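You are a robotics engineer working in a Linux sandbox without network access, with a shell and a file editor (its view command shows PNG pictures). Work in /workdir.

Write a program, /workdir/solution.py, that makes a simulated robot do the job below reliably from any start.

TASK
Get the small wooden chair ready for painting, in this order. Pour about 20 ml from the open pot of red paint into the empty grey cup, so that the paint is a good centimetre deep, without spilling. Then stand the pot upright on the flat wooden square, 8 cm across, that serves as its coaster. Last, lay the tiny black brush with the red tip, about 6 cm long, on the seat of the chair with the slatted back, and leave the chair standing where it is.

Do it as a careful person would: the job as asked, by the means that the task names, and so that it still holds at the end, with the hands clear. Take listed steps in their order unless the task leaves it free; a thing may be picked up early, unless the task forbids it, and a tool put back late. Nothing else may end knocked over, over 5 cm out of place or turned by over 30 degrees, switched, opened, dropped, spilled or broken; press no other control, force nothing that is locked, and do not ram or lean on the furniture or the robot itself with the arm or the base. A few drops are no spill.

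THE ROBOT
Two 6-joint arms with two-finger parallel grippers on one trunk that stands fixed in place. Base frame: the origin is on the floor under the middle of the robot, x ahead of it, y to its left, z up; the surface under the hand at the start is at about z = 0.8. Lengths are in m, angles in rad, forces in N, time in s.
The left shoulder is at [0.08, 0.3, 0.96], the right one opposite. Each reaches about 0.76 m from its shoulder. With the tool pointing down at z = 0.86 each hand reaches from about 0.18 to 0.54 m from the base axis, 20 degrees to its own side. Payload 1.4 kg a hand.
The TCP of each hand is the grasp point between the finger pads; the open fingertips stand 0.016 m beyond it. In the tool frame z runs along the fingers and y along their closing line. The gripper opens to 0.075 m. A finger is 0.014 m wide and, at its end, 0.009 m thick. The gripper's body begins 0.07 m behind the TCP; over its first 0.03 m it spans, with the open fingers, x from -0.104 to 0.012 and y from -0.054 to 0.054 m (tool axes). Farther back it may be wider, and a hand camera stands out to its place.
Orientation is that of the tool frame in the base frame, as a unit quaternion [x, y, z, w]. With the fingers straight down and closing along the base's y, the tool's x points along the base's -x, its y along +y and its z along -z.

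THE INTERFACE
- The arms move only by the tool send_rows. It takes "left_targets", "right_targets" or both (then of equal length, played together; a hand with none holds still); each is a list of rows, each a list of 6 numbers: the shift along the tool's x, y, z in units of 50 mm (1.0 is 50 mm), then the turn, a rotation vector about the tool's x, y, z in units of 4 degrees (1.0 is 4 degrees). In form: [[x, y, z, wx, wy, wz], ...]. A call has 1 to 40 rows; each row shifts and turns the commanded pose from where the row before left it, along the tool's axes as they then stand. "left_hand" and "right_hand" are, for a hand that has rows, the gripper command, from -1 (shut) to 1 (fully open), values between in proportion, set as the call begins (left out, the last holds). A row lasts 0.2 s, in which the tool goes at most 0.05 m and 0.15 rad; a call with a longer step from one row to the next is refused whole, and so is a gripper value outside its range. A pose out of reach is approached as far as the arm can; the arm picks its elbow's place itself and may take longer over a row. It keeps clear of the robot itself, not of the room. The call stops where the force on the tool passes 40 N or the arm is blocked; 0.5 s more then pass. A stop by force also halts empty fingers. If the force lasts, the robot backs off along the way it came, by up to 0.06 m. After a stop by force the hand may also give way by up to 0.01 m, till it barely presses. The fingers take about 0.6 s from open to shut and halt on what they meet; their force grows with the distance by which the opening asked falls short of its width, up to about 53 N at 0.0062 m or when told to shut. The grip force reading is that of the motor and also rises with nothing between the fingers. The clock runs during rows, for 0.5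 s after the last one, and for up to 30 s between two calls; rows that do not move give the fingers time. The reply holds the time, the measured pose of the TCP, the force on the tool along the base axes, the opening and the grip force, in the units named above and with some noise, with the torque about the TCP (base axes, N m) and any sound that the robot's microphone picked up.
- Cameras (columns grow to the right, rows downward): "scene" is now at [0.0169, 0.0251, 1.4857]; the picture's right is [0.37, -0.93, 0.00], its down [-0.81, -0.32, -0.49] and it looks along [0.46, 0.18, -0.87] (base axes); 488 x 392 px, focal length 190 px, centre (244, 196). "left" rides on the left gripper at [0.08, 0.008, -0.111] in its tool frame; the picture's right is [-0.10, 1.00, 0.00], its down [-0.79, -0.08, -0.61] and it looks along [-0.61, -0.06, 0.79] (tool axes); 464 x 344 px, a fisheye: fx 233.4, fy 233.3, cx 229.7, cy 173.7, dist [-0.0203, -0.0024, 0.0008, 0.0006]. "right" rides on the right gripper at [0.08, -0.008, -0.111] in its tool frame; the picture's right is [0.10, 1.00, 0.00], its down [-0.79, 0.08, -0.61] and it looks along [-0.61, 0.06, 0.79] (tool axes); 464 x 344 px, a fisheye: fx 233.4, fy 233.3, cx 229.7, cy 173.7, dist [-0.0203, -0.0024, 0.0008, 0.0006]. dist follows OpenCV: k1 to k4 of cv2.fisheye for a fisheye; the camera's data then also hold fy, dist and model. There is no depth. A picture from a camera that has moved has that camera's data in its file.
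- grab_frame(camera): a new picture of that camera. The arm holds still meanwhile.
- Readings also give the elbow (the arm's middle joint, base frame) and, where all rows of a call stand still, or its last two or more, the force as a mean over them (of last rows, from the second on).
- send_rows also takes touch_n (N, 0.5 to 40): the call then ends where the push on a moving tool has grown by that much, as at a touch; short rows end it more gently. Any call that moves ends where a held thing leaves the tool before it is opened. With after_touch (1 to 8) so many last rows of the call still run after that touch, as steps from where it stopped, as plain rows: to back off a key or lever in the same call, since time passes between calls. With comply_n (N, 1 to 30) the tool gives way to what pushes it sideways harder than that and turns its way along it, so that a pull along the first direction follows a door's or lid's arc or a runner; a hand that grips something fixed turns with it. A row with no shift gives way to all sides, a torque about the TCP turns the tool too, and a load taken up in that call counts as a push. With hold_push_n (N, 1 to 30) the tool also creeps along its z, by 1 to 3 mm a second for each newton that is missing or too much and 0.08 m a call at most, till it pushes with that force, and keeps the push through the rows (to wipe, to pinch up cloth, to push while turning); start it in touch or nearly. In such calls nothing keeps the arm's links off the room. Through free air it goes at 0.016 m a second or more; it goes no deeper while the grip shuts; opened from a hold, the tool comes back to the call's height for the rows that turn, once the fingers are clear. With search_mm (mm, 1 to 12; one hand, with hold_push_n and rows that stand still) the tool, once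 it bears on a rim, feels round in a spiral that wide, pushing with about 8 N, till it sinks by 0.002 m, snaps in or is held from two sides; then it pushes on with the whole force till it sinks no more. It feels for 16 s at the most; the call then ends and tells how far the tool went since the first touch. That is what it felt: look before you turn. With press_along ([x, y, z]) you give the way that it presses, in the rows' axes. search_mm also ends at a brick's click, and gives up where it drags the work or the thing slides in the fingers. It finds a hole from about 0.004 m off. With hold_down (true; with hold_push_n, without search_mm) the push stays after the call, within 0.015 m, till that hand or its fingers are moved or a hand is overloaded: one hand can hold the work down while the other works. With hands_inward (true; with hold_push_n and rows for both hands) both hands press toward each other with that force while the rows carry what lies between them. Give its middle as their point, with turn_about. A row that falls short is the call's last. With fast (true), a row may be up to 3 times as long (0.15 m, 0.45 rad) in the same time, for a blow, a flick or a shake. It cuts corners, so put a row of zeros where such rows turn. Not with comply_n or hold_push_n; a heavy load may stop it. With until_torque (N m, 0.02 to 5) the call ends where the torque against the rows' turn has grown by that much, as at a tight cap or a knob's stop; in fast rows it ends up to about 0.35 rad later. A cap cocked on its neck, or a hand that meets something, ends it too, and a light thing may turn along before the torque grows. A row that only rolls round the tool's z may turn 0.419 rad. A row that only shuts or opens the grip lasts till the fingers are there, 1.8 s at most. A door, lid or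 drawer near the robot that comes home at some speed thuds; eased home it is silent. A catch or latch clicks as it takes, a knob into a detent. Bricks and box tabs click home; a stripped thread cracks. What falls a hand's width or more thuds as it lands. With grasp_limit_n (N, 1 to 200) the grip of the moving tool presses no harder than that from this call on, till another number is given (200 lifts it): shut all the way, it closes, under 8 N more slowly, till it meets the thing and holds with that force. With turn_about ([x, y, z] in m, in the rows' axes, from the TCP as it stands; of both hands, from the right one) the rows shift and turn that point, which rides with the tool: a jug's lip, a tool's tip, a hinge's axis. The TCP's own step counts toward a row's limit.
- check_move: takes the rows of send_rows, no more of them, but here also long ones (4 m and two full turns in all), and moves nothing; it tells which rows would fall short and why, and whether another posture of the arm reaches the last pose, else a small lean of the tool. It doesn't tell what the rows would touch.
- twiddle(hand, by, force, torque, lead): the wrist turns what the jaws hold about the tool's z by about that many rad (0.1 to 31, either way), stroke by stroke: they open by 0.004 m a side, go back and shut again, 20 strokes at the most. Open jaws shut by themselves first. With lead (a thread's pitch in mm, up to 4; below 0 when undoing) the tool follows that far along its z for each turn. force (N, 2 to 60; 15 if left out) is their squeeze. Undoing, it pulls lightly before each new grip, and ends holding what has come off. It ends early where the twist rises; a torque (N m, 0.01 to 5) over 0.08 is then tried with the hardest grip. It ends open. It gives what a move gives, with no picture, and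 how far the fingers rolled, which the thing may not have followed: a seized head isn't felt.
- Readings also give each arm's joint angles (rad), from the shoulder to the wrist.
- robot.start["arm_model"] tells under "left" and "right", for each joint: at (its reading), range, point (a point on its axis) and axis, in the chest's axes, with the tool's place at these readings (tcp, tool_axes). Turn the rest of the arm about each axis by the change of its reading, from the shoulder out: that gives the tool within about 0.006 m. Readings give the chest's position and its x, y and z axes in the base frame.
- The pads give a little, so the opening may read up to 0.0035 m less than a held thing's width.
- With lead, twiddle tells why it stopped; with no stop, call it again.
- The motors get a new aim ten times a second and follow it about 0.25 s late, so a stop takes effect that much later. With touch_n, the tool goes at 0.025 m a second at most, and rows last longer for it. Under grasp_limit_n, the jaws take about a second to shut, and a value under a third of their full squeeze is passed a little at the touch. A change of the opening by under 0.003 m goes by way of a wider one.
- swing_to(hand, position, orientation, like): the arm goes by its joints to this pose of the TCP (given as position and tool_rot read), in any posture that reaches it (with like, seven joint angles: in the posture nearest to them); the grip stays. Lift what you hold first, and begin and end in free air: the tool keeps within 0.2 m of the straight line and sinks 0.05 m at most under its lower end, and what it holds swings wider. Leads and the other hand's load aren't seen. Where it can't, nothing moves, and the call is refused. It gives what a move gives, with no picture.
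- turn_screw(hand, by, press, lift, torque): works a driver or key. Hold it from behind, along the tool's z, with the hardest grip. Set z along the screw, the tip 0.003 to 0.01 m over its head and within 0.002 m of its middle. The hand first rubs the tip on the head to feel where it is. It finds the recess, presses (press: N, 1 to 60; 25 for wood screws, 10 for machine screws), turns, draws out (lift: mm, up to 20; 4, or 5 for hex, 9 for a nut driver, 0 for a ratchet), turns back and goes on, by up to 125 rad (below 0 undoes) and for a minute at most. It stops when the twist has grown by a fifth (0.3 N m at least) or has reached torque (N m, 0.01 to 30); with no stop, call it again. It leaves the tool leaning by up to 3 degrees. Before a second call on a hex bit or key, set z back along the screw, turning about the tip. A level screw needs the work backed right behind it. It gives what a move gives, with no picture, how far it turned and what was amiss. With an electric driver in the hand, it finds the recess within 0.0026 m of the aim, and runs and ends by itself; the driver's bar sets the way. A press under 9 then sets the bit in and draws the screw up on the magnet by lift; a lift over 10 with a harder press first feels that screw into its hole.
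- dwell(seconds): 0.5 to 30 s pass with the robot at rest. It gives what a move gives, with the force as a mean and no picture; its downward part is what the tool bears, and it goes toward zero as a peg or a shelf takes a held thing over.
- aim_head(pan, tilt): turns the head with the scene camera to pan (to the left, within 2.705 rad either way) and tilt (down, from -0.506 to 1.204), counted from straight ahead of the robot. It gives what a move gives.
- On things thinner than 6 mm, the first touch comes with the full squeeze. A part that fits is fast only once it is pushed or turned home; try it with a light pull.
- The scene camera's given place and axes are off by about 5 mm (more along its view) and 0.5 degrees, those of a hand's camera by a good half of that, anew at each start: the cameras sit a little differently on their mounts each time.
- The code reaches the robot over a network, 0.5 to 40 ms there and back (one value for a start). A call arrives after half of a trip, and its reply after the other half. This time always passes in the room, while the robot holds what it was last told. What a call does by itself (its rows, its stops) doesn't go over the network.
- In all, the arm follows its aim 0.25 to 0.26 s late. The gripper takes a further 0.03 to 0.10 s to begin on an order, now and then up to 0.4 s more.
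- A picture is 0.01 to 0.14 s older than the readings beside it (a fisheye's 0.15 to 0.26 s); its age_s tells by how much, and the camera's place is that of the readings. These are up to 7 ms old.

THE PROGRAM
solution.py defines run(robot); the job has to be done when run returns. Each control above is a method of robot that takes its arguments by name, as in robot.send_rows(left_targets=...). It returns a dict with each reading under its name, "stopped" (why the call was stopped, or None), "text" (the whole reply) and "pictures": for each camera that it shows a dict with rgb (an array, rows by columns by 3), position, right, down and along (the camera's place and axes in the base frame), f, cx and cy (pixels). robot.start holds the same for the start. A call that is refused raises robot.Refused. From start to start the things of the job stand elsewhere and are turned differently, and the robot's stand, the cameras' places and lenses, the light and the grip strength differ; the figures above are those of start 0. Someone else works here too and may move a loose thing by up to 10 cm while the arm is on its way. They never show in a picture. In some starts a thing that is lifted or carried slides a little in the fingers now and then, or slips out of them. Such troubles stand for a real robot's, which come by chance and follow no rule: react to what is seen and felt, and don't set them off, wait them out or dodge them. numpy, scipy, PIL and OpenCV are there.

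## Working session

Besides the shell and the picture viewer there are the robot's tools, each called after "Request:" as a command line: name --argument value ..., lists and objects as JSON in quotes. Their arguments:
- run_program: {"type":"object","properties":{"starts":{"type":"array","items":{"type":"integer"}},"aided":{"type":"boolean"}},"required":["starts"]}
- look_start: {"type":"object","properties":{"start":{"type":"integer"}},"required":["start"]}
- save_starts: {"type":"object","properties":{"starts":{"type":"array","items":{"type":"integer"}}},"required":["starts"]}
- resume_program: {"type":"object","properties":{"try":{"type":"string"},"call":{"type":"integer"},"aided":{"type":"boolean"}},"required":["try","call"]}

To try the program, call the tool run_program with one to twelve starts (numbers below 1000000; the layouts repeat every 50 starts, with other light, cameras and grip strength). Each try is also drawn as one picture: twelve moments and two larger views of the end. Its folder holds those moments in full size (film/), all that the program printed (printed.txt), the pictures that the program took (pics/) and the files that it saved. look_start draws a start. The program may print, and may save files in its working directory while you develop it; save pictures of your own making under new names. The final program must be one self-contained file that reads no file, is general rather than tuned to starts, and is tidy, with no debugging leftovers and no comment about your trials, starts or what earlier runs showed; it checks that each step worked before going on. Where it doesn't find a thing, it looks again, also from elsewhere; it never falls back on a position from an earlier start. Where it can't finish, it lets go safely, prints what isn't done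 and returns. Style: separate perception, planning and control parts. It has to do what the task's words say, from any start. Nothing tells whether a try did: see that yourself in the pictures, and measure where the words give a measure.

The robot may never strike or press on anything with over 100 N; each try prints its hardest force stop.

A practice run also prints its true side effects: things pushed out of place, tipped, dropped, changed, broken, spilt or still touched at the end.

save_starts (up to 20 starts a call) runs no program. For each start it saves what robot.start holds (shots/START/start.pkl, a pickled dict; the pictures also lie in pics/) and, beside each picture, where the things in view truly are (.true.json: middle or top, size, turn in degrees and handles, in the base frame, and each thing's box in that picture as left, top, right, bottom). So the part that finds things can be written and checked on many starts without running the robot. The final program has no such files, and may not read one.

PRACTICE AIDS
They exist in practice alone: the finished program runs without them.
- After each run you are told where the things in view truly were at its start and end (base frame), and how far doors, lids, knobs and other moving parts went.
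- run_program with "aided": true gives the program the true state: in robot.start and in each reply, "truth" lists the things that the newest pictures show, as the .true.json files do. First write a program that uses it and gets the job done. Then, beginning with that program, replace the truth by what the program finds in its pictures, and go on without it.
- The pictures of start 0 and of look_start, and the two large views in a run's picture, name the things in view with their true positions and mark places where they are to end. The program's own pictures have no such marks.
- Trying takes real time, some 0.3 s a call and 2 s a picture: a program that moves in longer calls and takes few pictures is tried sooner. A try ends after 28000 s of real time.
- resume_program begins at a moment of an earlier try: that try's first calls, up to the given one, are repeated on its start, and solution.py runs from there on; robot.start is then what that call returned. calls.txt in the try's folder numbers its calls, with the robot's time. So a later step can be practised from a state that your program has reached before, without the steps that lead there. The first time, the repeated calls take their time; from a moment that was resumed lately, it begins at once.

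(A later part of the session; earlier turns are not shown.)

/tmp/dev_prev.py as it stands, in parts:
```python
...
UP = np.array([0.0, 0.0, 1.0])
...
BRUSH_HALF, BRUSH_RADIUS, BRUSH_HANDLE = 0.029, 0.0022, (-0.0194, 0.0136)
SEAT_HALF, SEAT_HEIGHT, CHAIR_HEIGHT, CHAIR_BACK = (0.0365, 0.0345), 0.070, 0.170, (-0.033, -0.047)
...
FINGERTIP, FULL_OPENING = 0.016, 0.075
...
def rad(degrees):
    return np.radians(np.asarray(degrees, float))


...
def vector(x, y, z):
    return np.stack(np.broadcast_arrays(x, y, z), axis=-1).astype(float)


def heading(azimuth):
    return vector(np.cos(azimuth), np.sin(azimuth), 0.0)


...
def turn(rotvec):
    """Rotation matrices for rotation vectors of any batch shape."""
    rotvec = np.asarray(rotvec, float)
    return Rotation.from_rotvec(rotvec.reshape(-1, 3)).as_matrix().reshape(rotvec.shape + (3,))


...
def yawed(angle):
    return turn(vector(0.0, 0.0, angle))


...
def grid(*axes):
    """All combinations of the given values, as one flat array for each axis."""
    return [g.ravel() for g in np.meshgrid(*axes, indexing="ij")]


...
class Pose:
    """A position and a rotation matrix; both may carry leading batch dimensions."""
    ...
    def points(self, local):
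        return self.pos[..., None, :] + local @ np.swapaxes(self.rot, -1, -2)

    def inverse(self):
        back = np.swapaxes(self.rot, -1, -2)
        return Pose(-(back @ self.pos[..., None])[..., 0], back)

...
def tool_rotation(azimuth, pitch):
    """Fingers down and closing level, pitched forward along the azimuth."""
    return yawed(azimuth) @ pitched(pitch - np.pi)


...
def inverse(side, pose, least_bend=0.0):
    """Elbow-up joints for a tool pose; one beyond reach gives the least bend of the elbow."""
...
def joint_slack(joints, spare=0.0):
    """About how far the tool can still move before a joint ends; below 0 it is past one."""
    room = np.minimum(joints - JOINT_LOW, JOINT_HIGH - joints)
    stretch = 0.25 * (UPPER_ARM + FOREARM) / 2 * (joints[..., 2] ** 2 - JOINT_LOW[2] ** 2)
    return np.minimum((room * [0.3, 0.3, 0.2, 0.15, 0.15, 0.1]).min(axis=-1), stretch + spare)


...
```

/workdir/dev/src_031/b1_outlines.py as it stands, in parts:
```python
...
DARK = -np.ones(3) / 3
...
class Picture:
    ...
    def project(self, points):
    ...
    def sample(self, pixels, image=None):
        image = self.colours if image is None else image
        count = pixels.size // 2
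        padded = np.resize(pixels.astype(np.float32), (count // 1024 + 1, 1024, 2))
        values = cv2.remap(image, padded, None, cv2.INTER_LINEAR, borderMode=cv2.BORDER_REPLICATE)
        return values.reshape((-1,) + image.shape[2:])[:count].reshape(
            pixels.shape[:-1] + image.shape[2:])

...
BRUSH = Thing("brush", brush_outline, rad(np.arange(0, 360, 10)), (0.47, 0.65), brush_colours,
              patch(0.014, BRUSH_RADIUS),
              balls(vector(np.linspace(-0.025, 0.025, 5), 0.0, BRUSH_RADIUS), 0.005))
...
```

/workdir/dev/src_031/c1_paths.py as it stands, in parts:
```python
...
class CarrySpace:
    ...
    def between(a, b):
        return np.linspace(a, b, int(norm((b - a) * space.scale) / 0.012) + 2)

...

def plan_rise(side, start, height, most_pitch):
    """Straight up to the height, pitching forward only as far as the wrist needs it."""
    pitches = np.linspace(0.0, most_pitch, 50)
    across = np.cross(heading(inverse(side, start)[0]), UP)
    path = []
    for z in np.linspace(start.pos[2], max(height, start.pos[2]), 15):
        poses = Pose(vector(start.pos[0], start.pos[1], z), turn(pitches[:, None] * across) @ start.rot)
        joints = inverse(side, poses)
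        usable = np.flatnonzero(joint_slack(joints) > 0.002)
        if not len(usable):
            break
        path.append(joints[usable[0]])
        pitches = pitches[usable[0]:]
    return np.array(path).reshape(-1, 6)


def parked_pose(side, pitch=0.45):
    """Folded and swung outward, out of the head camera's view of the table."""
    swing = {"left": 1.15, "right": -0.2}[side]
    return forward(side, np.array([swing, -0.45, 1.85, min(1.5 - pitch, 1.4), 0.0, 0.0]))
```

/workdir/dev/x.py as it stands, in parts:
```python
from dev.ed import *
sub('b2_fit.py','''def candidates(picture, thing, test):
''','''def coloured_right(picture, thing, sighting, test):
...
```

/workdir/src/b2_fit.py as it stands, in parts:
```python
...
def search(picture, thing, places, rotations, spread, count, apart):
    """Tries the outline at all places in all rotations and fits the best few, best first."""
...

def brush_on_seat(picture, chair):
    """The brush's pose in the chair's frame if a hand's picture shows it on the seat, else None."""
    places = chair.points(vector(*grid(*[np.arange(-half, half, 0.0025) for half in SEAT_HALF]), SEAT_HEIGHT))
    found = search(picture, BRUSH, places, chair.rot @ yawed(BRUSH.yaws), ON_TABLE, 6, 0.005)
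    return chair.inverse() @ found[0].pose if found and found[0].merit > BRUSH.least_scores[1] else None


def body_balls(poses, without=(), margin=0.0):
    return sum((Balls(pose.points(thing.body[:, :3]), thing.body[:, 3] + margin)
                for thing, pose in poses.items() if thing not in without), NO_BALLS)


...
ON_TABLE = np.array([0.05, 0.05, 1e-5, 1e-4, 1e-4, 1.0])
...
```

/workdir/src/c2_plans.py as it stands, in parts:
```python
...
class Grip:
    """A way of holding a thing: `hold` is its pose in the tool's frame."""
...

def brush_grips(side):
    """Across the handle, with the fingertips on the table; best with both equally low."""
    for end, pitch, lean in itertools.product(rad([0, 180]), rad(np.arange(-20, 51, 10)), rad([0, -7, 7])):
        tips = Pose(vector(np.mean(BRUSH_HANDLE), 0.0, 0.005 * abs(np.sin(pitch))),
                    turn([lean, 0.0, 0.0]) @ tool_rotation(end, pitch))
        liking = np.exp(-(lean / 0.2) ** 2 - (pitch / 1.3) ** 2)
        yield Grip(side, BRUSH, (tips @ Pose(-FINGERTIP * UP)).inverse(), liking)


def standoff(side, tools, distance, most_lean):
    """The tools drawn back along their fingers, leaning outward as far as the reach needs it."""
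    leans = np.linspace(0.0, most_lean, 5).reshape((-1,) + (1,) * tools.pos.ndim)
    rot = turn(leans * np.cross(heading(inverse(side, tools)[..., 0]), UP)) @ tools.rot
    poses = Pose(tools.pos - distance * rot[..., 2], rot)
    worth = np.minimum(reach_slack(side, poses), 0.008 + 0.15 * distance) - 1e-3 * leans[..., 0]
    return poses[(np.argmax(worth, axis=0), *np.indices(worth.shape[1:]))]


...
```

```bash
cd /workdir && cat src/a_geometry.py
```

```text
"""Pour paint into the cup, stand the pot on its coaster, lay the brush on the chair.

The file has five parts: geometry, perception, planning, control and the job itself.
Lengths are in metres and angles in radians; poses are in the robot's base frame.
"""
import contextlib
import copy
import itertools
from dataclasses import dataclass, field, replace

import cv2
import numpy as np
from scipy import ndimage
from scipy.spatial.transform import Rotation

# ======================================================================================
# Geometry: poses, the arms' kinematics and the sizes of the things
# ======================================================================================

UP = np.array([0.0, 0.0, 1.0])
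TABLE_Z = 0.8
SIDES = {"left": 1.0, "right": -1.0}

POT_RADIUS, POT_HEIGHT, POT_MOUTH = 0.024, 0.047, 0.0208
POT_LABEL, POT_NECK, POT_INSIDE = (0.0058, 0.0282), (0.0225, 0.0435), (0.0223, 0.043)
CUP_RADIUS, CUP_HEIGHT, CUP_MOUTH, CUP_LIP = 0.030, 0.046, 0.0278, 0.0011
CUP_WALL = (0.0203, 0.0289)
CUP_FLOOR = (0.0197, 0.0032)
COASTER_HALF, COASTER_HEIGHT = (0.035, 0.034), 0.009
BRUSH_HALF, BRUSH_RADIUS, BRUSH_HANDLE = 0.029, 0.0022, (-0.0194, 0.0136)
SEAT_HALF, SEAT_HEIGHT, CHAIR_HEIGHT, CHAIR_BACK = (0.0365, 0.0345), 0.070, 0.170, (-0.033, -0.047)

SHOULDER_OFFSET, UPPER_ARM, FOREARM, ELBOW_ZERO = 0.0197, 0.264, 0.2524, 0.2401
WRIST_DROP, HAND_LENGTH, HAND_OFFSET = 0.0741, 0.1662, 0.0439
FINGERTIP, FULL_OPENING = 0.016, 0.075
CAMERA_IN_TOOL = np.array([0.08, 0.0, -0.111])


def rad(degrees):
    return np.radians(np.asarray(degrees, float))


def norm(v):
    return np.linalg.norm(v, axis=-1)


def unit(v):
    v = np.asarray(v, float)
    return v / np.maximum(norm(v), 1e-12)[..., None]


def dot(a, b):
    return np.sum(a * b, axis=-1)


def vector(x, y, z):
    return np.stack(np.broadcast_arrays(x, y, z), axis=-1).astype(float)


def heading(azimuth):
    return vector(np.cos(azimuth), np.sin(azimuth), 0.0)


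def azimuth_of(v):
    return np.arctan2(v[..., 1], v[..., 0])


def angle_between(a, b):
    return np.arctan2(norm(np.cross(a, b)), dot(a, b))


def wrap(angle):
    return (angle + np.pi) % (2 * np.pi) - np.pi


def turn(rotvec):
    """Rotation matrices for rotation vectors of any batch shape."""
    rotvec = np.asarray(rotvec, float)
    return Rotation.from_rotvec(rotvec.reshape(-1, 3)).as_matrix().reshape(rotvec.shape + (3,))


def turn_vector(rot):
    return Rotation.from_matrix(rot.reshape(-1, 3, 3)).as_rotvec().reshape(rot.shape[:-1])


def yawed(angle):
    return turn(vector(0.0, 0.0, angle))


def align(a, b):
    """The shortest rotation that takes the direction a to the direction b."""
    return turn(unit(np.cross(a, b)) * angle_between(a, b)[..., None])


def grid(*axes):
    """All combinations of the given values, as one flat array for each axis."""
    return [g.ravel() for g in np.meshgrid(*axes, indexing="ij")]


@dataclass
class Pose:
    """A position and a rotation matrix; both may carry leading batch dimensions."""
    pos: np.ndarray
    rot: np.ndarray = field(default_factory=lambda: np.eye(3))

    def __matmul__(self, other):
        return Pose(self.point(other.pos), self.rot @ other.rot)

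    def __getitem__(self, index):
        return Pose(self.pos[index], self.rot[index])

    def point(self, local):
        return self.pos + (self.rot @ np.asarray(local, float)[..., None])[..., 0]

    def points(self, local):
        return self.pos[..., None, :] + local @ np.swapaxes(self.rot, -1, -2)

    def inverse(self):
        back = np.swapaxes(self.rot, -1, -2)
        return Pose(-(back @ self.pos[..., None])[..., 0], back)

    def shifted(self, by):
        return Pose(self.pos + by, self.rot)

    def axis(self, index):
        return self.rot[..., index]

    @property
    def yaw(self):
        return azimuth_of(self.axis(0))

    @property
    def tilt(self):
        return np.arccos(np.clip(self.rot[..., 2, 2], -1.0, 1.0))


def turn_between(a, b):
    return norm(turn_vector(np.swapaxes(a.rot, -1, -2) @ b.rot))


def on_table(x, y, yaw=0.0):
    return Pose(vector(x, y, TABLE_Z), yawed(yaw))


def pitched(angle):
    """Tips the top back toward -x, and so swings what points down forward."""
    return turn(vector(0.0, -angle, 0.0))


def tool_rotation(azimuth, pitch):
    """Fingers down and closing level, pitched forward along the azimuth."""
    return yawed(azimuth) @ pitched(pitch - np.pi)


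def blend(start, goal, share):
    """The pose, or the poses, so large a share of the way from start to goal."""
    share = np.asarray(share)[..., None]
    return Pose(start.pos + share * (goal.pos - start.pos),
                start.rot @ turn(share * turn_vector(start.rot.T @ goal.rot)))


def straight_line(start, goal, step=0.01):
    count = int(max(norm(goal.pos - start.pos), 0.2 * turn_between(start, goal)) / step) + 2
    return blend(start, goal, np.linspace(0.0, 1.0, count))


@dataclass
class Post:
    """An upright cylinder that stands on the table."""
    centre: np.ndarray
    radius: float
    height: float

    def distance(self, points):
        across = norm(points[..., :2] - self.centre[:2]) - self.radius
        above = points[..., 2] - TABLE_Z - self.height
        outside = np.hypot(np.maximum(across, 0.0), np.maximum(above, 0.0))
        return outside + np.minimum(np.maximum(across, above), 0.0)


@dataclass
class Block:
    pose: Pose
    half: tuple

    def distance(self, points):
        excess = np.abs((points - self.pose.pos) @ self.pose.rot) - self.half
        return norm(np.maximum(excess, 0.0)) + np.minimum(excess.max(axis=-1), 0.0)

    def hide(self, points, eye):
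        """Which of the lines of sight through the points meet the block."""
        origin, rays = (eye - self.pose.pos) @ self.pose.rot, (points - eye) @ self.pose.rot
        middle, half = -origin / (rays + 1e-12), np.abs(self.half / (rays + 1e-12))
        return (middle - half).max(axis=-1) < (middle + half).min(axis=-1)

    def ridges(self, spacing):
        """Rows of points along those of the block's edges that are long enough."""
        for axis, a, b in itertools.product(range(3), (-1, 1), (-1, 1)):
            count = int(2 * self.half[axis] / spacing)
            if count > 1:
                signs = vector(np.linspace(-1, 1, 2 * count + 1)[1::2], a, b)
                yield self.pose.points(np.roll(signs, axis, axis=1) * self.half)


@dataclass
class Balls:
    centres: np.ndarray
    radii: np.ndarray

    def __add__(self, other):
        return Balls(np.vstack([self.centres, other.centres]), np.append(self.radii, other.radii))

    def distance(self, points):
        points, centres = points.astype(np.float32), self.centres.astype(np.float32)
        square = (points ** 2).sum(-1)[..., None] - 2 * points @ centres.T + (centres ** 2).sum(-1)
        return (np.sqrt(np.maximum(square, 0.0)) - self.radii.astype(np.float32)).min(axis=-1)

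    def hide(self, points, eye):
        """Which of the points have a ball between them and the eye."""
        centres = self.centres - eye
        along = unit(points - eye) @ centres.T
        met = (dot(centres, centres) - along ** 2 < self.radii ** 2) & (along > self.radii)
        return (met & (along < norm(points - eye)[..., None])).any(axis=-1)


NO_BALLS = Balls(np.zeros((0, 3)), np.zeros(0))


def shoulder_axis(side):
    return np.array([0.06, 0.3 * SIDES[side], 0.96])


def arm_chain(side, joints):
    """The tool's pose, the shoulder, elbow and wrist points, and the wrist yaw axis, for
    joints given as swing, shoulder, elbow bend, wrist pitch, wrist yaw and roll."""
    swing, lift, bend, wrist_pitch, yaw, roll = (joints[..., [i]] for i in range(6))
    out = heading(swing[..., 0])
    shoulder = shoulder_axis(side) + SHOULDER_OFFSET * out
    elbow = shoulder + UPPER_ARM * (np.sin(lift) * out + np.cos(lift) * UP)
    wrist = elbow + FOREARM * (np.sin(lift + bend) * out + np.cos(lift + bend) * UP)
    pitch = np.pi - lift - bend - ELBOW_ZERO - wrist_pitch
    ahead = np.sin(pitch) * out - np.cos(pitch) * UP
    yaw_axis = -np.cos(pitch) * out - np.sin(pitch) * UP
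    z = np.cos(yaw) * ahead + np.sin(yaw) * np.cross(UP, out)
    x = np.cos(roll) * yaw_axis + np.sin(roll) * np.cross(z, yaw_axis)
    tcp = wrist + WRIST_DROP * ahead + HAND_LENGTH * z + HAND_OFFSET * x
    return Pose(tcp, np.stack([x, np.cross(z, x), z], axis=-1)), shoulder, elbow, wrist, yaw_axis


def forward(side, joints):
    return arm_chain(side, joints)[0]


def inverse(side, pose, least_bend=0.0):
    """Elbow-up joints for a tool pose; one beyond reach gives the least bend of the elbow."""
    x, z = pose.axis(0), pose.axis(2)
    hub = pose.pos - HAND_OFFSET * x - HAND_LENGTH * z - shoulder_axis(side)
    swing = azimuth_of(hub)
    out = heading(swing)
    yaw = np.arcsin(np.clip(dot(z, np.cross(UP, out)), -1.0, 1.0))
    pitch = np.arctan2(dot(z, out), -z[..., 2])
    reach = dot(hub, out) - SHOULDER_OFFSET - WRIST_DROP * np.sin(pitch)
    rise = hub[..., 2] + WRIST_DROP * np.cos(pitch)
    cosine = (reach ** 2 + rise ** 2 - UPPER_ARM ** 2 - FOREARM ** 2) / (2 * UPPER_ARM * FOREARM)
    bend = np.arccos(np.clip(cosine, -1.0, np.cos(least_bend)))
    lift = np.arctan2(reach, rise) - np.arctan2(FOREARM * np.sin(bend),
                                                UPPER_ARM + FOREARM * np.cos(bend))
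    yaw_axis = -np.cos(pitch)[..., None] * out - np.sin(pitch)[..., None] * UP
    roll = np.arctan2(dot(x, np.cross(z, yaw_axis)), dot(x, yaw_axis))
    wrist_pitch = np.pi - pitch - lift - bend - ELBOW_ZERO
    return np.stack([swing, lift, bend, wrist_pitch, yaw, roll], axis=-1)


def gravity_load(side, joints, payload):
    """The moment on each joint, in kg m, of rough masses at elbow, wrist, hand and TCP."""
    def raised_mass(q):
        tool, _, elbow, wrist, _ = arm_chain(side, q)
        hand = tool.point([-HAND_OFFSET, 0.0, -0.14])
        return (elbow + 0.9 * wrist + hand + payload * tool.pos)[..., 2]

    joints = joints[..., None, :]
    return (raised_mass(joints + 1e-4 * np.eye(6)) - raised_mass(joints)) / 1e-4


JOINT_LOW = np.array([-1.7, -1.0, 0.2, -1.49, -1.49, -2.02])
JOINT_HIGH = np.array([1.7, 1.9, 2.72, 1.49, 1.49, 2.02])


def joint_slack(joints, spare=0.0):
    """About how far the tool can still move before a joint ends; below 0 it is past one."""
    room = np.minimum(joints - JOINT_LOW, JOINT_HIGH - joints)
    stretch = 0.25 * (UPPER_ARM + FOREARM) / 2 * (joints[..., 2] ** 2 - JOINT_LOW[2] ** 2)
    return np.minimum((room * [0.3, 0.3, 0.2, 0.15, 0.15, 0.1]).min(axis=-1), stretch + spare)


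def nearest_joints(side, poses):
    """The joints for the poses, or for as near to them as the arm can stretch."""
    return inverse(side, poses, JOINT_LOW[2] + 0.06)


def reach_slack(side, poses, give=0.0):
    """The joints' slack at the poses, where the tool may stop short of them by `give`."""
    joints = nearest_joints(side, poses)
    return joint_slack(joints, give - norm(forward(side, joints).pos - poses.pos))
```

```bash
cd /workdir && cat src/b1_outlines.py; cat dev/w3.py; cat dev/layouts.py; ls dev
```

```text
# ======================================================================================
# Perception: outline models of the things, sought in and fitted to the pictures
# ======================================================================================

# Colour contrasts, as weights on red, green and blue after dividing by the table's colour.
DARK = -np.ones(3) / 3
RED = np.array([1.0, -1.0, 0.0])
WARM = np.array([1.0, 0.0, -1.0])

CLOSE_RANGE, DISC_SPOTS = 0.55, 40


def table_points(step, x=(0.26, 0.80), y=(-0.42, 0.54)):
    return vector(*grid(np.arange(*x, step), np.arange(*y, step)), TABLE_Z)


class Picture:
    """A camera picture with its geometry; `screens` are balls that may hide things.
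    `glare` is the share of the table that is overexposed, which falsifies its colour."""

    def __init__(self, shot, screens=NO_BALLS):
        axes = np.array([shot["right"], shot["down"], shot["along"]]).T
        self.camera = Pose(np.array(shot["position"]), Rotation.from_matrix(axes).as_matrix())
        self.focal = np.array([shot["f"], shot.get("fy", shot["f"])])
        self.centre = np.array([shot["cx"], shot["cy"]])
        self.lens = shot.get("dist")
        self.from_hand = self.lens is not None
        self.screens = screens
        self.colours = shot["rgb"].astype(np.float32)
        table = table_points(0.015)
        samples = self.sample(self.project(table[self.shows(table)]))
        bright = samples[samples.min(axis=1) >= np.median(samples.min(axis=1))]
        self.colours /= np.median(bright, axis=0)
        self.glare = np.mean(samples.max(axis=1) > 250)

    def project(self, points):
        local = (points - self.camera.pos) @ self.camera.rot
        if self.from_hand:
            angle = np.arctan2(norm(local[..., :2]), local[..., 2])
            bent = angle * np.polyval([*self.lens[::-1], 1.0], angle ** 2)
            flat = unit(local[..., :2]) * bent[..., None]
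        else:
            flat = local[..., :2] / np.maximum(local[..., 2:], 1e-3)
        return self.centre + self.focal * flat

    def pixel_size(self, point):
        return norm(point - self.camera.pos) / self.focal[0]

    def sample(self, pixels, image=None):
        image = self.colours if image is None else image
        count = pixels.size // 2
        padded = np.resize(pixels.astype(np.float32), (count // 1024 + 1, 1024, 2))
        values = cv2.remap(image, padded, None, cv2.INTER_LINEAR, borderMode=cv2.BORDER_REPLICATE)
        return values.reshape((-1,) + image.shape[2:])[:count].reshape(
            pixels.shape[:-1] + image.shape[2:])

    def shows(self, points):
        """Which points lie inside the picture with no screen in front of them."""
        pixels = self.project(points)
        seen = ((pixels > 2) & (pixels < np.array(self.colours.shape[1::-1]) - 3)).all(axis=-1)
        seen &= not self.from_hand or norm(pixels - self.centre) < 0.98 * self.focal[0]
        return seen & ~self.screens.hide(points, self.camera.pos)

    def behind(self, screens):
        """The same picture with further screens."""
        picture = copy.copy(self)
        picture.screens = self.screens + screens
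        return picture


def edge(points, inward, contrast, eye, reverse=-1.0):
    """Outline samples: the point, the way across the edge, the contrast that rises that way,
    and how much the reverse contrast counts (-1: against the edge, 1: just as well)."""
    across = unit(np.cross(np.gradient(points, axis=0), points - eye))
    across *= np.sign(dot(across, inward))[:, None]
    return np.hstack([points, across, np.tile([*contrast, reverse], (len(points), 1))])


def arc(radius, height, middle, half_span, count=16):
    return radius * heading(middle + np.linspace(-half_span, half_span, count)) + height * UP


def grazing_angle(radius, height, flare, eye):
    """How far round from the eye's side a round wall, widening upward by `flare`, is seen."""
    return np.arccos(np.clip((radius + flare * (eye[2] - height)) / norm(eye[:2]), -1.0, 1.0))


def pot_outline(eye):
    """The red label, the red neck ring and the far side of the rim."""
    facing, half = azimuth_of(eye), grazing_angle(POT_RADIUS, 0.0, 0.0, eye)
    parts = [edge(arc(POT_RADIUS, POT_LABEL[0], facing, 0.8 * half), UP, 4 * RED, eye),
             edge(arc(POT_RADIUS, POT_LABEL[1], facing, 0.8 * half), -UP, 4 * RED, eye),
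             edge(arc(POT_NECK[0], POT_NECK[1], facing, 0.8 * half), UP, 4 * RED, eye)]
    rim = arc(POT_NECK[0], POT_HEIGHT, facing + np.pi, np.pi - half, 20)
    parts.append(edge(rim, POT_HEIGHT * UP - rim, 4 * RED + 2 * DARK, eye))
    for outward in heading(facing + np.array([-half, half])):
        side = POT_RADIUS * outward + np.linspace(0.007, 0.024, 10)[:, None] * UP
        parts.append(edge(side, -outward, 4 * RED, eye))
    if norm(eye) > CLOSE_RANGE:
        return parts
    mouth = arc(POT_MOUTH, POT_HEIGHT - 0.0005, facing + np.pi, 1.2, 16)
    mouth = edge(mouth, mouth - POT_HEIGHT * UP, 8 * RED, eye)
    label_foot, label_top, neck, rim, *sides = parts
    return [np.vstack([label_foot, sides[0]]), np.vstack([label_top, sides[1]]), neck, np.vstack([rim, mouth])]


def cup_outline(eye):
    """The dark opening behind the near lip, the lip round the far side and, from close by,
    the tapering wall and its foot. Where light falls on them they outshine the table."""
    flare = (CUP_WALL[1] - CUP_WALL[0]) / CUP_HEIGHT
    facing, half = azimuth_of(eye), grazing_angle(CUP_WALL[0], 0.0, flare, eye)
    close = norm(eye) < CLOSE_RANGE
    parts = []
    for quarter in range(4):
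        outer = close and quarter > 0
        lip = arc(CUP_RADIUS - CUP_LIP, CUP_HEIGHT - CUP_LIP, facing + quarter * np.pi / 2, 0.73, 16)
        part = edge(lip, -lip * [1, 1, 0], (5 if close else 8) * DARK, eye, 0.7 if outer else -1.0)
        part[:, :3] += part[:, 3:6] * (-CUP_LIP if outer else CUP_LIP)
        parts.append(part)
    if not close:
        return [parts[0], np.vstack(parts[1:])]
    if half > 1.0:
        heights = np.linspace(0.004, 0.036, 20)[:, None]
        wall = [edge((CUP_WALL[0] + flare * heights) * outward + heights * UP, -outward, 5 * DARK, eye, 0.8)
                for outward in heading(facing + np.array([-half, half]))]
        wall.append(edge(arc(CUP_WALL[0], 0.0005, facing, 0.8 * half, 14), UP, 5 * DARK, eye, 0.8))
        parts.append(np.vstack(wall))
    return parts


def coaster_outline(eye):
    """The top face and, from close by, the foot of each darker side that faces the eye."""
    corners = vector([1, -1, -1, 1], [1, 1, -1, -1], 0) * (COASTER_HALF + (0.0,))
    parts = []
    for a, b in zip(corners, np.roll(corners, 1, axis=0)):
        foot = a + np.linspace(0.08, 0.92, 14)[:, None] * (b - a)
        top = foot + COASTER_HEIGHT * UP
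        if norm(eye) < CLOSE_RANGE and dot(unit(eye - a), unit(a + b)) > 0.25:
            parts.append(np.vstack([edge(top, -(a + b), 7 * WARM - 4 * DARK, eye),
                                    edge(foot[1::2], UP, 7 * WARM + 4 * DARK, eye, 0.0)]))
        else:
            parts.append(edge(top, -(a + b), 9 * WARM, eye))
    return parts


def brush_outline(eye):
    """Both sides and both ends of the black handle, and the red tip, which points along x."""
    ahead, middle = np.array([1.0, 0.0, 0.0]), BRUSH_RADIUS * UP
    aside = np.interp(norm(eye), [0.3, 0.7], [0.88, 1.05]) * BRUSH_RADIUS * unit(np.cross(ahead, eye))
    handle = np.linspace(BRUSH_HANDLE[0] + 0.002, BRUSH_HANDLE[1] - 0.002, 12)[:, None] * ahead
    tip = np.linspace(BRUSH_HANDLE[1] + 0.003, BRUSH_HALF - 0.007, 4)[:, None] * ahead
    span = np.linspace(-0.4, 0.4, 4)[:, None] * aside + 0.95 * np.cross(aside, ahead)
    parts = [edge(middle + handle + s * aside, -s * aside, 4 * DARK, eye) for s in (-1, 1)]
    parts.append(np.vstack([edge(middle + tip + 1.3 * s * aside, -s * aside, 6 * RED, eye)
                            for s in (-1, 1)]))
    parts.append(np.vstack([edge(middle + BRUSH_HANDLE[0] * ahead + span, ahead, 4 * DARK, eye),
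                            edge(middle + BRUSH_HANDLE[1] * ahead + span, ahead, 6 * RED, eye)]))
    return parts


def beam(start, end, half_x, half_y):
    start, end = np.array(start), np.array(end)
    return Block(Pose((start + end) / 2, align(UP, unit(end - start))),
                 (half_x, half_y, norm(end - start) / 2))


def chair_timbers():
    """The seat, the legs and the back, each as a list of blocks; the chair faces along x."""
    def rake(y, z):
        return np.interp(z, [SEAT_HEIGHT, CHAIR_HEIGHT], CHAIR_BACK), y, z

    seat = [beam((0, 0, SEAT_HEIGHT - 0.007), (0, 0, SEAT_HEIGHT), *SEAT_HALF)]
    legs = [beam((x, y, 0), (x, y, SEAT_HEIGHT), 0.005, 0.005)
            for x in (0.029, CHAIR_BACK[0]) for y in (-0.0295, 0.0295)]
    back = [beam(rake(y, SEAT_HEIGHT), rake(y, CHAIR_HEIGHT), 0.0045, 0.0055) for y in (-0.0295, 0.0295)]
    back += [beam(rake(0, z - 0.007), rake(0, z + 0.007), 0.0015, 0.0295) for z in (0.108, 0.133, 0.156)]
    return seat, legs, back


def chair_outline(eye):
    """The silhouette of the seat, of the legs and of the back. From low down, the back
    stands against whatever is behind the table, which may be more brown than it is."""
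    groups = chair_timbers()
    blocks = sum(groups, [])
    parts = []
    for group, reverse in zip(groups, (-1.0, -1.0, 0.4 if eye[2] < 0.25 else -1.0)):
        samples = np.vstack([edge(line, block.pose.pos - line, 7 * WARM + 1.5 * DARK, eye, reverse)
                             for block in group for line in block.ridges(0.006)])
        beside = samples[:, :3] - 0.004 * norm(eye) * samples[:, 3:6]
        parts.append(samples[~np.any([block.hide(beside, eye) for block in blocks], axis=0)])
    return parts


def pot_colours(spots):
    return (spots @ RED).max(axis=-1) > 0.15


def vividness(spots):
    return np.ptp(spots, axis=-1) / (spots.max(axis=-1) + 0.25)


def cup_colours(spots):
    """A mouth that is grey all over, unlike the lids with their coloured dabs."""
    vivid = vividness(spots[..., :DISC_SPOTS, :])
    return (vivid.max(axis=-1) < 0.25) & (np.median(vivid, axis=-1) < 0.18) & used_cup_colours(spots)


def used_cup_colours(spots):
    """A mouth that is shaded but not black, with neither green nor blue in it."""
    mouth = spots[..., :DISC_SPOTS, :]
    darkest, lighter = np.percentile(-mouth @ DARK, [0, 85], axis=-1)
    return ((mouth @ RED).min(axis=-1) > -0.08) & (darkest < 0.38) & (lighter > 0.24)


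def close_cup_colours(spots):
    """Grey from mouth to foot, but for some paint."""
    grey = (vividness(spots) < 0.19) & (spots @ WARM < 0.06)
    paint = spots @ RED > 0.4 * spots[..., 0]
    lighter = np.percentile(-spots[..., :DISC_SPOTS, :] @ DARK, 85, axis=-1)
    return (np.mean(grey | paint, axis=-1) > 0.88) & (np.mean(grey, axis=-1) > 0.6) & (lighter > 0.18)


def coaster_colours(spots):
    """Pale wood, more yellow than the chair's."""
    warm, red = np.median(spots @ WARM, axis=-1), np.median(spots @ RED, axis=-1)
    return ((spots @ WARM).min(axis=-1) > 0.02) & (red < 0.75 * warm) & (red < 0.2)


def brush_colours(spots):
    """A dark middle with bare table round it."""
    around = spots[..., 1:, :]
    darker = spots[..., 0, :] @ DARK - np.percentile(around @ DARK, 30, axis=-1) > 0.1
    return darker & (np.percentile(np.abs(around @ RED), 50, axis=-1) < 0.035)


def chair_colours(spots):
    red = np.median(spots @ RED, axis=-1)
    return (red > 0.04) & (red < 0.25)


def patch(half, height):
    return vector(*grid([0.0, -half, half], [0.0, -half, half]), height)


def disc(radius, height):
    index = np.arange(DISC_SPOTS)
    return radius * np.sqrt(index / DISC_SPOTS)[:, None] * heading(2.4 * index) + height * UP


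def balls(centres, radius):
    return np.column_stack([centres, np.full(len(centres), radius)])


@dataclass(eq=False)
class Thing:
    """A kind of thing; its frame stands under its middle, on what it rests on.

    `outline` gives its edges as seen from an eye in that frame, `yaws` are the turns worth
    trying, `least_scores` are the poorest fits to accept from the head and from a hand,
    `colours` tests the colours at `spots`, and `body` is a set of balls that fills it.
    """
    name: str
    outline: callable
    yaws: np.ndarray
    least_scores: tuple
    colours: callable
    spots: np.ndarray
    body: np.ndarray

    @property
    def middle(self):
        return self.spots[0]


POT = Thing("pot", pot_outline, rad([0]), (0.3, 0.3), pot_colours, patch(0.012, 0.025),
            balls(vector(0.0, 0.0, [0.017, 0.030]), 0.026))
CUP = Thing("cup", cup_outline, rad([0]), (0.55, 0.49), cup_colours,
            np.vstack([disc(0.022, CUP_HEIGHT), disc(0.016, 0.012)]),
            balls(vector(0.0, 0.0, [0.018, 0.034]), 0.029))
COASTER = Thing("coaster", coaster_outline, rad(np.arange(0, 90, 10)), (0.35, 0.3), coaster_colours,
                patch(0.018, COASTER_HEIGHT), balls(patch(0.024, 0.0), 0.018))
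BRUSH = Thing("brush", brush_outline, rad(np.arange(0, 360, 10)), (0.47, 0.65), brush_colours,
              patch(0.014, BRUSH_RADIUS),
              balls(vector(np.linspace(-0.025, 0.025, 5), 0.0, BRUSH_RADIUS), 0.005))
CHAIR = Thing("chair", chair_outline, rad(np.arange(0, 360, 12)), (0.3, 0.34), chair_colours,
              patch(0.018, SEAT_HEIGHT),
              balls(np.vstack([patch(0.027, z)[[4, 5, 7, 8]] for z in (0.012, 0.037, 0.062)]
                              + [vector(-0.041, *grid([-0.022, 0.022], [0.09, 0.122, 0.155]))]), 0.022))
THINGS = (POT, CUP, COASTER, BRUSH, CHAIR)
from dev.layouts import *
from multiprocessing import Pool
def f(n):
    S=scene_of(n)
    if CHAIR not in S.poses or BRUSH not in S.poses: return f'{n} missing {[t.name for t in THINGS if t not in S.poses]}'
    if COASTER in S.poses: S.place(POT,S.poses[COASTER].shifted(.009*UP))
    pl=Planner(S); c=S.poses[CHAIR]
    G=[g for side in SIDES for g in brush_grips(side)]
    tk=best_rated([(pl.picking(g)[0],g) for g in G],16)
    R=[(a*pl.laying_on_seat(g)[0],a,g) for a,g in tk]
    r,a,g=max(R,key=lambda x:x[0]) if R else (0,0,None)
    lay=max(pl.laying_on_seat(g)[0] for g in G if g.side=='left' and g.hold.rot[1,1]**2>.999 and np.pi-g.hold.tilt<rad(45))
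    v=c.pos-shoulder_axis('left')
    return '%2d dist %.3f facing %4.0f  both %.2f pick %.2f lay %.2f bestlay %.2f'%(n,norm(v[:2]),np.degrees(wrap(c.yaw-azimuth_of(v))),r,a,r/max(a,1e-9),lay)
if __name__=='__main__':
    with Pool(2) as p: print('\n'.join(p.map(f,range(50))))
from dev.lib import *
import os
def layout(n):
    T={}
    for s in (n+150,n+100,n+50,n):
        if os.path.exists(f'shots/{s}'): T.update(truth(s))
    return T
def scene_of(n):
    T=layout(n); S=Scene()
    for k,m in MODELS.items():
        p=tpose(T,k)
        if p is not None: S.place(m,p)
    return S
P.pkl
a1.py
al.py
al2.py
base.py
brushcases.pkl
build.sh
c1.py
c2.py
c3.py
c4.py
c5.py
c5b.py
cal.py
cal2.py
collect.py
colours.pkl
cupfit.pkl
data.pkl
data.py
e1.py
e2.py
e3.py
ed.py
f1.py
fakemove.py
fit_brush.pkl
fit_chair.pkl
fit_coaster.pkl
fit_cup.pkl
fit_pot.pkl
full.py
g1.py
g2.pkl
g2.py
g3.pkl
g3.py
h1.pkl
h1.py
h2.py
heads.pkl
heads.py
j1.py
k1.py
k2.py
k3.py
k4.py
k5.py
layouts.py
lead.py
lib.py
logwrap.py
m1.py
m2.py
m3.py
m4.py
m5.py
moves.pkl
only_brush.py
only_brush2.py
p1.py
p2.py
p3.py
plot.py
pv.py
q1.py
r1.py
r2.py
r3.py
r4.py
s1.py
s2.py
s3.py
src_030
src_031
sum.py
t1.py
tools.py
unused.py
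v1.py
view.py
w1.py
w10.py
w11.py
w2.py
w3.py
w4.py
w5.py
w6.py
w7.py
w8.py
w9.py
x.py
x2.py
y.py
```

```bash
cd /workdir && ls -lt dev | head -12; for f in w8 w9 w10 w11; do echo "--- $f"; cat dev/$f.py; done; cat dev/lib.py | head -80; cat dev/logwrap.py
```

```text
total 243368
-rw-r--r-- 1 agent agent      615 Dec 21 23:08 w11.py
-rw-r--r-- 1 agent agent     1592 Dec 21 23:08 w10.py
-rw-r--r-- 1 agent agent     1231 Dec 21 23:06 w9.py
-rw-r--r-- 1 agent agent      821 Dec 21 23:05 w8.py
-rw-r--r-- 1 agent agent      330 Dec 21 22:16 only_brush2.py
-rw-r--r-- 1 agent agent     1170 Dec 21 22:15 w7.py
-rw-r--r-- 1 agent agent      162 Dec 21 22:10 only_brush.py
-rw-r--r-- 1 agent agent     1305 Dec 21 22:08 w6.py
drwxr-xr-x 2 agent agent     4096 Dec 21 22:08 src_031
-rw-r--r-- 1 agent agent      620 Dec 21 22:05 w5.py
-rw-r--r-- 1 agent agent     2170 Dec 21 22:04 w4.py
--- w8
from dev.view import *
D=[]
for d in sorted(glob.glob('runs/0[23]*')):
    if not glob.glob(d+'/log.pkl') or d[5:8]<'026': continue
    R=Run(d[5:]); tags={}
    for j,k,a in R.N:
        if k!='moved': tags[j]=k
    for i,(k,a,r) in enumerate(R.L):
        if k!='send_rows': continue
        s='left' if 'left_targets' in a else 'right'
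        D.append((r[s+'_joint angles'][3]-ELBOW_ZERO,norm(np.array(r[s+'_contact_force'])),r[s+'_position'][2],d[5:],i,tags.get(i,'')))
B=np.array([x[:3] for x in D])
for lo,hi in ((0,.25),(.25,.3),(.3,.35),(.35,.4),(.4,.5),(.5,.6),(.6,.8),(.8,3)):
    m=(B[:,0]>=lo)&(B[:,0]<hi); print(lo,hi,m.sum(),'high',(m&(B[:,2]>.94)).sum(),np.percentile(B[m,1],[50,90,100]) if m.any() else '')
print([(round(x[0],2),round(x[1]),round(x[2],2),x[3][2:],x[4],x[5]) for x in D if x[0]<.3][:70])
--- w9
from dev.view import *
R=Run('037_start239'); tiles=[];lab=[]
G=[i for i,(k,a,r) in enumerate(R.L) if k=='grab_frame']; print([i for i in G if i>160])
for j,m,e,p,a in R.sights(thing='chair'):
    if j<160: continue
    i=max(g for g in G if g<=j); sh=R.shot(i)
    P=Picture(sh)
    if j>185:
        places = p.points(vector(*grid(*[np.arange(-half, half, 0.0025) for half in SEAT_HALF]), SEAT_HEIGHT))
        found = search(P, BRUSH, places, p.rot @ yawed(BRUSH.yaws), ON_TABLE, 6, 0.005)
        print(j,[(round(float(s.score),2),round(float(s.visible),2),(p.inverse().point(s.pose.pos)*1000).round().tolist()) for s in found[:3]])
        tiles.append(overlay(sh,[(BRUSH,found[0].pose)],r=45,out=320)[::-1,::-1]); lab.append(i)
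    else: tiles.append(overlay(sh,[(CHAIR,p)],r=120,out=320)[::-1,::-1]); lab.append(i)
tiles.append(R.tile(181,90)); lab.append(181)
R=Run('037_start251'); tiles.append(R.tile(156,60) if 0 else crop(R.shot(156)['rgb'],*Picture(R.shot(156)).project(np.array([.58,.15,.82])),35,320)); lab.append('251 head')
R=Run('037_start242'); tiles.append(crop(R.shot(57)['rgb'] if R.L[57][0]=='grab_frame' else R.shot(59)['rgb'],300,280,90,320)); lab.append('242 head')
sheet(tiles,4,'pics/a.png',labels=lab)
--- w10
from dev.view import *
from multiprocessing import Pool
def merit(P,p):
    places = p.points(vector(*grid(*[np.arange(-half, half, 0.0025) for half in SEAT_HALF]), SEAT_HEIGHT))
    out=[]
    for norm_ in (0,1):
        Q=copy.copy(P)
        if norm_: Q.colours=P.colours/np.median(-P.sample(P.project(places))@DARK).astype(np.float32)*0.8
        found = search(Q, BRUSH, places, p.rot @ yawed(BRUSH.yaws), ON_TABLE, 6, 0.005)
        out.append(round(float(found[0].merit),2) if found else 0)
    return out
def f(name):
    R=Run(name); out=[]
    G=[i for i,(k,a,r) in enumerate(R.L) if k=='grab_frame']
    sc=[unplain(a[0]['chair']) for j,k,a in R.N if k=='scene' and 'chair' in a[0]]
    i=[g for g in G if 'scene' not in R.L[g][2]['pictures']][0]
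    P=Picture(R.shot(i)); s=track(P,CHAIR,sc[1],0.04,FROM_HAND,SMALL_TURNS)
    if s: out.append((0,*merit(P,s.pose),name))
    for j,k,a in R.N:
        if k=='seat':
            p=[p for _,m,e,p,_ in R.sights(j,'chair')][0]; i=max(g for g in G if g<=j)
            out.append((int(j>45 and name!='037_start251'),*merit(Picture(R.shot(i)),p),name))
        if k=='on seat':
            p=[p for jj,m,e,p,_ in R.sights(thing='chair') if p and j-5<jj<=j]; i=max(g for g in G if g<=j)
            if p: out.append((2,*merit(Picture(R.shot(i)),p[0]),name))
    return out
if __name__=='__main__':
    names=[d[5:] for r in ('029','030','035','036','037') for d in sorted(glob.glob(f'runs/{r}*'))]
    with Pool(2) as p: O=sum(p.map(f,names),[])
    for k in (0,1,2):
        for c in (1,2): print(k,c,sorted(o[c] for o in O if o[0]==k))
--- w11
from dev.layouts import *
S=scene_of(39); S.place(POT,S.poses[COASTER].shifted(.009*UP)); pl=Planner(S); b=S.poses[BRUSH]
def grip(end,pitch,shift):
    tips = Pose(vector(np.mean(BRUSH_HANDLE)-np.cos(end)*shift, 0.0, 0.005 * abs(np.sin(pitch))), tool_rotation(end, pitch))
    return Grip('right', BRUSH, (tips @ Pose(-FINGERTIP * UP)).inverse())
for pitch,shift in ((40,0),(40,.01),(43,.01),(45,0),(45,.01),(47,.01)):
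    out=[]
    for d in (-.01,0,.01,.02,.03):
        S.place(BRUSH,b.shifted(d*heading(0.4))); out.append(round(float(pl.picking(grip(np.pi,rad(pitch),shift))[0]),2))
    print(pitch,shift,out)
from dev.tools import *
import sys,time,glob
for f in sorted(glob.glob('/workdir/src/[a-e]*.py')): exec(compile(open(f).read(),f,'exec'))
NAMES={'pot':'pot of red paint','cup':'paint mixing cup','coaster':'seat blank','brush':'stubby brush','chair':'small wooden chair'}
MODELS={m.name:m for m in (POT,CUP,COASTER,BRUSH,CHAIR)}
def tpose(T,n):
    t=T.get(NAMES[n])
    if t is None: return None
    p=on_table(t['centre'][0],t['centre'][1],rad(t['yaw']))
    return p@Pose(np.zeros(3),yawed(np.pi/2))@Pose(np.array([.007,0,0])) if n=='chair' else p
def overlay(shot,items,centre=None,r=50,out=300,pic=None):
    pic=pic or Picture(shot)
    c=pic.project(items[0][1].point(items[0][0].middle) if centre is None else centre)
    im=crop(shot['rgb'],c[0],c[1],r,out).copy(); k=out/(2*r)
    for (m,pose),col in zip(items,[(0,255,0),(0,160,255),(255,255,0),(255,0,255),(0,255,255)]*3):
        s,_,_=visible_outline(pic,m,pose)
        if len(s):
            for u in (pic.project(pose.points(s[:,:3]))-c)*k+out/2: cv2.circle(im,(int(round(u[0])),int(round(u[1]))),1,col,-1)
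    return im
np.set_printoptions(precision=3,suppress=True,linewidth=170)


# ---- development only: logging wrapper ----
import pickle as _pickle, time as _time
_NAMES={'pot':'pot of red paint','cup':'paint mixing cup','coaster':'seat blank','brush':'stubby brush','chair':'small wooden chair'}
class _Logged:
    def __init__(s, robot):
        s._r=robot; s.start=robot.start; s.Refused=robot.Refused; s.log=[('start',None,robot.start)]; s.notes=[]; s.lines=[]
    def __getattr__(s, name):
        f=getattr(s._r,name)
        def call(**k):
            r=f(**k); s.log.append((name,k,r)); return r
        return call
def _plain(x):
    if isinstance(x,Pose): return ('pose',x.pos,x.rot)
    if isinstance(x,Thing): return x.name
    if isinstance(x,Sighting): return ('sighting',_plain(x.pose),x.score,x.visible)
    if isinstance(x,Arm): return ('arm',x.side,_plain(x.pose),x.opening,x.grip and _plain(x.grip))
    if isinstance(x,Grip): return ('grip',x.side,x.thing.name,_plain(x.hold))
    if isinstance(x,dict): return {_plain(k):_plain(v) for k,v in x.items()}
    return x
def note(kind,*a):
    i=len(LOG.log)-1; LOG.notes.append((i,kind,[_plain(x) for x in a]))
    if kind=='moved': return
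    f=lambda v,d=1: np.array2string(np.round(np.asarray(v,float),d),separator=',',suppress_small=True).replace(' ','')
    if kind in('sight','hold'):
        t,e,s,arm=a
        txt=f'{t.name} '+('NONE' if s is None else f'{s.score:.2f} vis {s.visible:.2f} d{f((s.pose.point(t.middle)-e.point(t.middle))*1000)} r{f(np.degrees(turn_vector(s.pose.rot@e.rot.T)))}')+f' w{arm.opening*1000:.1f}'
    elif kind=='fetch':
        g,st=a; t=g.hold.inverse(); txt=f"{g.thing.name} {g.side} pitch {np.degrees(np.pi-t.tilt):.0f} lean {np.degrees(np.arcsin(t.rot[2,1])):.0f} stop {None if st is None else f(st.pos,2)}"
    elif kind=='scene': txt=' '.join(f'{t.name}{f([*p.pos[:2]*1000,np.degrees(p.yaw)],0)}' for t,p in a[0].items())
    else: txt=' '.join(x if isinstance(x,str) else 'None' if x is None else f(x,4 if np.abs(x).max()<.1 else 1) for x in a)
    LOG.lines.append(f'[{i}] {kind} {txt}')
_run=run
_print=print
def run(robot):
    global print
    lr=_Logged(robot); globals()['LOG']=lr
    def print(*a,**k):
        lr.lines.append(f'[{len(lr.log)-1}] '+' '.join(map(str,a)))
        if not str(a[0]).startswith('Done'): _print(f'[{len(lr.log)-1}]',*a,**k)
    t0=_time.process_time()
    try: _run(lr)
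    finally:
        _pickle.dump(lr.log,open('log.pkl','wb')); _pickle.dump(lr.notes,open('notes.pkl','wb')); open('notes.txt','w').write('\n'.join(lr.lines)+f'\ncpu {_time.process_time()-t0:.0f}\n')
```

```bash
cd /workdir && export OMP_NUM_THREADS=1 OPENBLAS_NUM_THREADS=1 && cp -r src dev/src_037 && python - <<'E'
from dev.ed import sub,between
between('b2_fit.py','def brush_on_seat','def body_balls','''def brush_on_seat(picture, chair):
    """The brush's pose in the chair's frame if a hand's picture shows it on the seat, else None.
    The seat is darker than the table, so the contrasts are measured against its brightness."""
    places = chair.points(vector(*grid(*[np.arange(-half, half, 0.0025) for half in SEAT_HALF]), SEAT_HEIGHT))
    picture = picture.brightened(0.8 / np.median(-picture.sample(picture.project(places)) @ DARK))
    found = search(picture, BRUSH, places, chair.rot @ yawed(BRUSH.yaws), ON_TABLE, 6, 0.005)
    return chair.inverse() @ found[0].pose if found and found[0].merit > 0.62 else None


''')
sub('b1_outlines.py','''        picture.screens = self.screens + screens
        return picture
''','''        picture.screens = self.screens + screens
        return picture

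    def brightened(self, gain):
        picture = copy.copy(self)
        picture.colours = self.colours * np.float32(gain)
        return picture
''')
between('c1_paths.py','def plan_rise','def parked_pose','''def plan_rise(side, start, height, most_pitch):
    """Straight up to the height, pitching forward only as far as the wrist needs it,
    and never so far that the arm stretches out."""
    pitches = np.linspace(0.0, most_pitch, 50)
    swing, _, bend = inverse(side, start)[:3]
    across = np.cross(heading(swing), UP)
    path = []
    for z in np.linspace(start.pos[2], max(height, start.pos[2]), 15):
        poses = Pose(vector(start.pos[0], start.pos[1], z), turn(pitches[:, None] * across) @ start.rot)
        joints = inverse(side, poses)
        usable = np.flatnonzero((joint_slack(joints) > 0.002) & (joints[:, 2] > min(bend - 0.001, 0.55)))
        if not len(usable):
            break
        path.append(joints[usable[0]])
        pitches = pitches[usable[0]:]
    return np.array(path).reshape(-1, 6)


''')
between('c2_plans.py','def brush_grips','def standoff','''def brush_grips(side):
    """Across the handle, with the fingertips on the table; best with both equally low.
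    For the longest reach the hand takes the handle nearer to its own end of it."""
    pitches = rad([-20, -10, 0, 10, 20, 30, 40, 44])
    for end, pitch, lean in itertools.product(rad([0, 180]), pitches, rad([0, -7, 7])):
        along = np.mean(BRUSH_HANDLE) - np.cos(end) * (0.01 if pitch == pitches[-1] else 0.0)
        tips = Pose(vector(along, 0.0, 0.005 * abs(np.sin(pitch))), turn([lean, 0.0, 0.0]) @ tool_rotation(end, pitch))
        liking = np.exp(-(lean / 0.2) ** 2 - (pitch / 1.3) ** 2)
        yield Grip(side, BRUSH, (tips @ Pose(-FINGERTIP * UP)).inverse(), liking)


''')
E
dev/build.sh; awk 'length>120' src/*.py; time python -m dev.w3
```

```text
2160 solution.py
 0 dist 0.503 facing  162  both 0.50 pick 0.94 lay 0.53 bestlay 0.58
 1 dist 0.530 facing  138  both 0.14 pick 0.26 lay 0.55 bestlay 0.58
 2 dist 0.467 facing  110  both 0.49 pick 0.93 lay 0.53 bestlay 0.58
 3 dist 0.557 facing  -63  both 0.31 pick 0.65 lay 0.48 bestlay 0.54
 4 dist 0.514 facing   22  both 0.17 pick 0.62 lay 0.27 bestlay 0.29
 5 dist 0.357 facing -145  both 0.50 pick 0.94 lay 0.53 bestlay 0.59
 6 dist 0.377 facing -105  both 0.52 pick 0.96 lay 0.54 bestlay 0.58
 7 dist 0.494 facing   46  both 0.39 pick 0.79 lay 0.50 bestlay 0.55
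 8 dist 0.421 facing  121  both 0.50 pick 0.94 lay 0.53 bestlay 0.58
 9 dist 0.388 facing  -12  both 0.30 pick 0.61 lay 0.50 bestlay 0.57
10 dist 0.375 facing   53  both 0.51 pick 0.95 lay 0.53 bestlay 0.58
11 missing ['brush']
12 dist 0.478 facing -163  both 0.32 pick 0.55 lay 0.58 bestlay 0.58
13 dist 0.442 facing  177  both 0.47 pick 0.90 lay 0.53 bestlay 0.58
14 dist 0.573 facing  108  both 0.31 pick 0.58 lay 0.53 bestlay 0.56
15 dist 0.489 facing -148  both 0.49 pick 0.90 lay 0.54 bestlay 0.58
16 dist 0.362 facing  -76  both 0.50 pick 0.93 lay 0.53 bestlay 0.58
17 dist 0.473 facing   46  both 0.45 pick 0.79 lay 0.57 bestlay 0.58
18 dist 0.460 facing  176  both 0.50 pick 0.94 lay 0.53 bestlay 0.58
19 dist 0.357 facing  -23  both 0.44 pick 0.86 lay 0.52 bestlay 0.59
20 dist 0.486 facing -151  both 0.50 pick 0.94 lay 0.53 bestlay 0.58
21 dist 0.503 facing -115  both 0.30 pick 0.59 lay 0.52 bestlay 0.58
22 dist 0.530 facing   34  both 0.24 pick 0.65 lay 0.37 bestlay 0.43
23 dist 0.433 facing  176  both 0.46 pick 0.79 lay 0.58 bestlay 0.58
24 dist 0.436 facing  -36  both 0.46 pick 0.89 lay 0.52 bestlay 0.58
25 dist 0.530 facing  -53  both 0.34 pick 0.64 lay 0.53 bestlay 0.54
26 dist 0.403 facing -133  both 0.53 pick 0.93 lay 0.58 bestlay 0.58
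27 dist 0.461 facing -123  both 0.50 pick 0.94 lay 0.53 bestlay 0.58
28 dist 0.482 facing  -32  both 0.37 pick 0.79 lay 0.47 bestlay 0.53
29 dist 0.472 facing   40  both 0.30 pick 0.62 lay 0.49 bestlay 0.56
30 dist 0.506 facing  -18  both 0.22 pick 0.84 lay 0.26 bestlay 0.28
31 dist 0.395 facing   58  both 0.46 pick 0.87 lay 0.52 bestlay 0.58
32 dist 0.522 facing  -73  both 0.40 pick 0.79 lay 0.51 bestlay 0.57
33 dist 0.413 facing   39  both 0.46 pick 0.89 lay 0.52 bestlay 0.59
34 dist 0.401 facing   74  both 0.49 pick 0.91 lay 0.54 bestlay 0.58
35 dist 0.435 facing  135  both 0.52 pick 0.96 lay 0.54 bestlay 0.58
36 dist 0.481 facing  156  both 0.42 pick 0.72 lay 0.58 bestlay 0.58
37 dist 0.402 facing  -35  both 0.48 pick 0.92 lay 0.52 bestlay 0.59
38 dist 0.384 facing -157  both 0.50 pick 0.94 lay 0.53 bestlay 0.59
39 dist 0.437 facing  -39  both 0.09 pick 0.42 lay 0.21 bestlay 0.58
40 dist 0.538 facing  -81  both 0.40 pick 0.79 lay 0.50 bestlay 0.56
41 dist 0.519 facing   72  both 0.45 pick 0.79 lay 0.57 bestlay 0.57
42 dist 0.442 facing   27  both 0.43 pick 0.79 lay 0.55 bestlay 0.55
43 dist 0.510 facing   55  both 0.43 pick 0.79 lay 0.54 bestlay 0.55
44 dist 0.416 facing   66  both 0.48 pick 0.88 lay 0.54 bestlay 0.58
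45 dist 0.523 facing    3  both 0.06 pick 0.64 lay 0.10 bestlay 0.10
46 dist 0.361 facing   23  both 0.44 pick 0.88 lay 0.50 bestlay 0.59
47 dist 0.390 facing  138  both 0.51 pick 0.94 lay 0.54 bestlay 0.58
48 dist 0.411 facing   20  both 0.30 pick 0.65 lay 0.46 bestlay 0.57
49 dist 0.486 facing -147  both 0.46 pick 0.85 lay 0.54 bestlay 0.58
real	1m36.092s
user	2m36.767s
sys	0m7.566s
```

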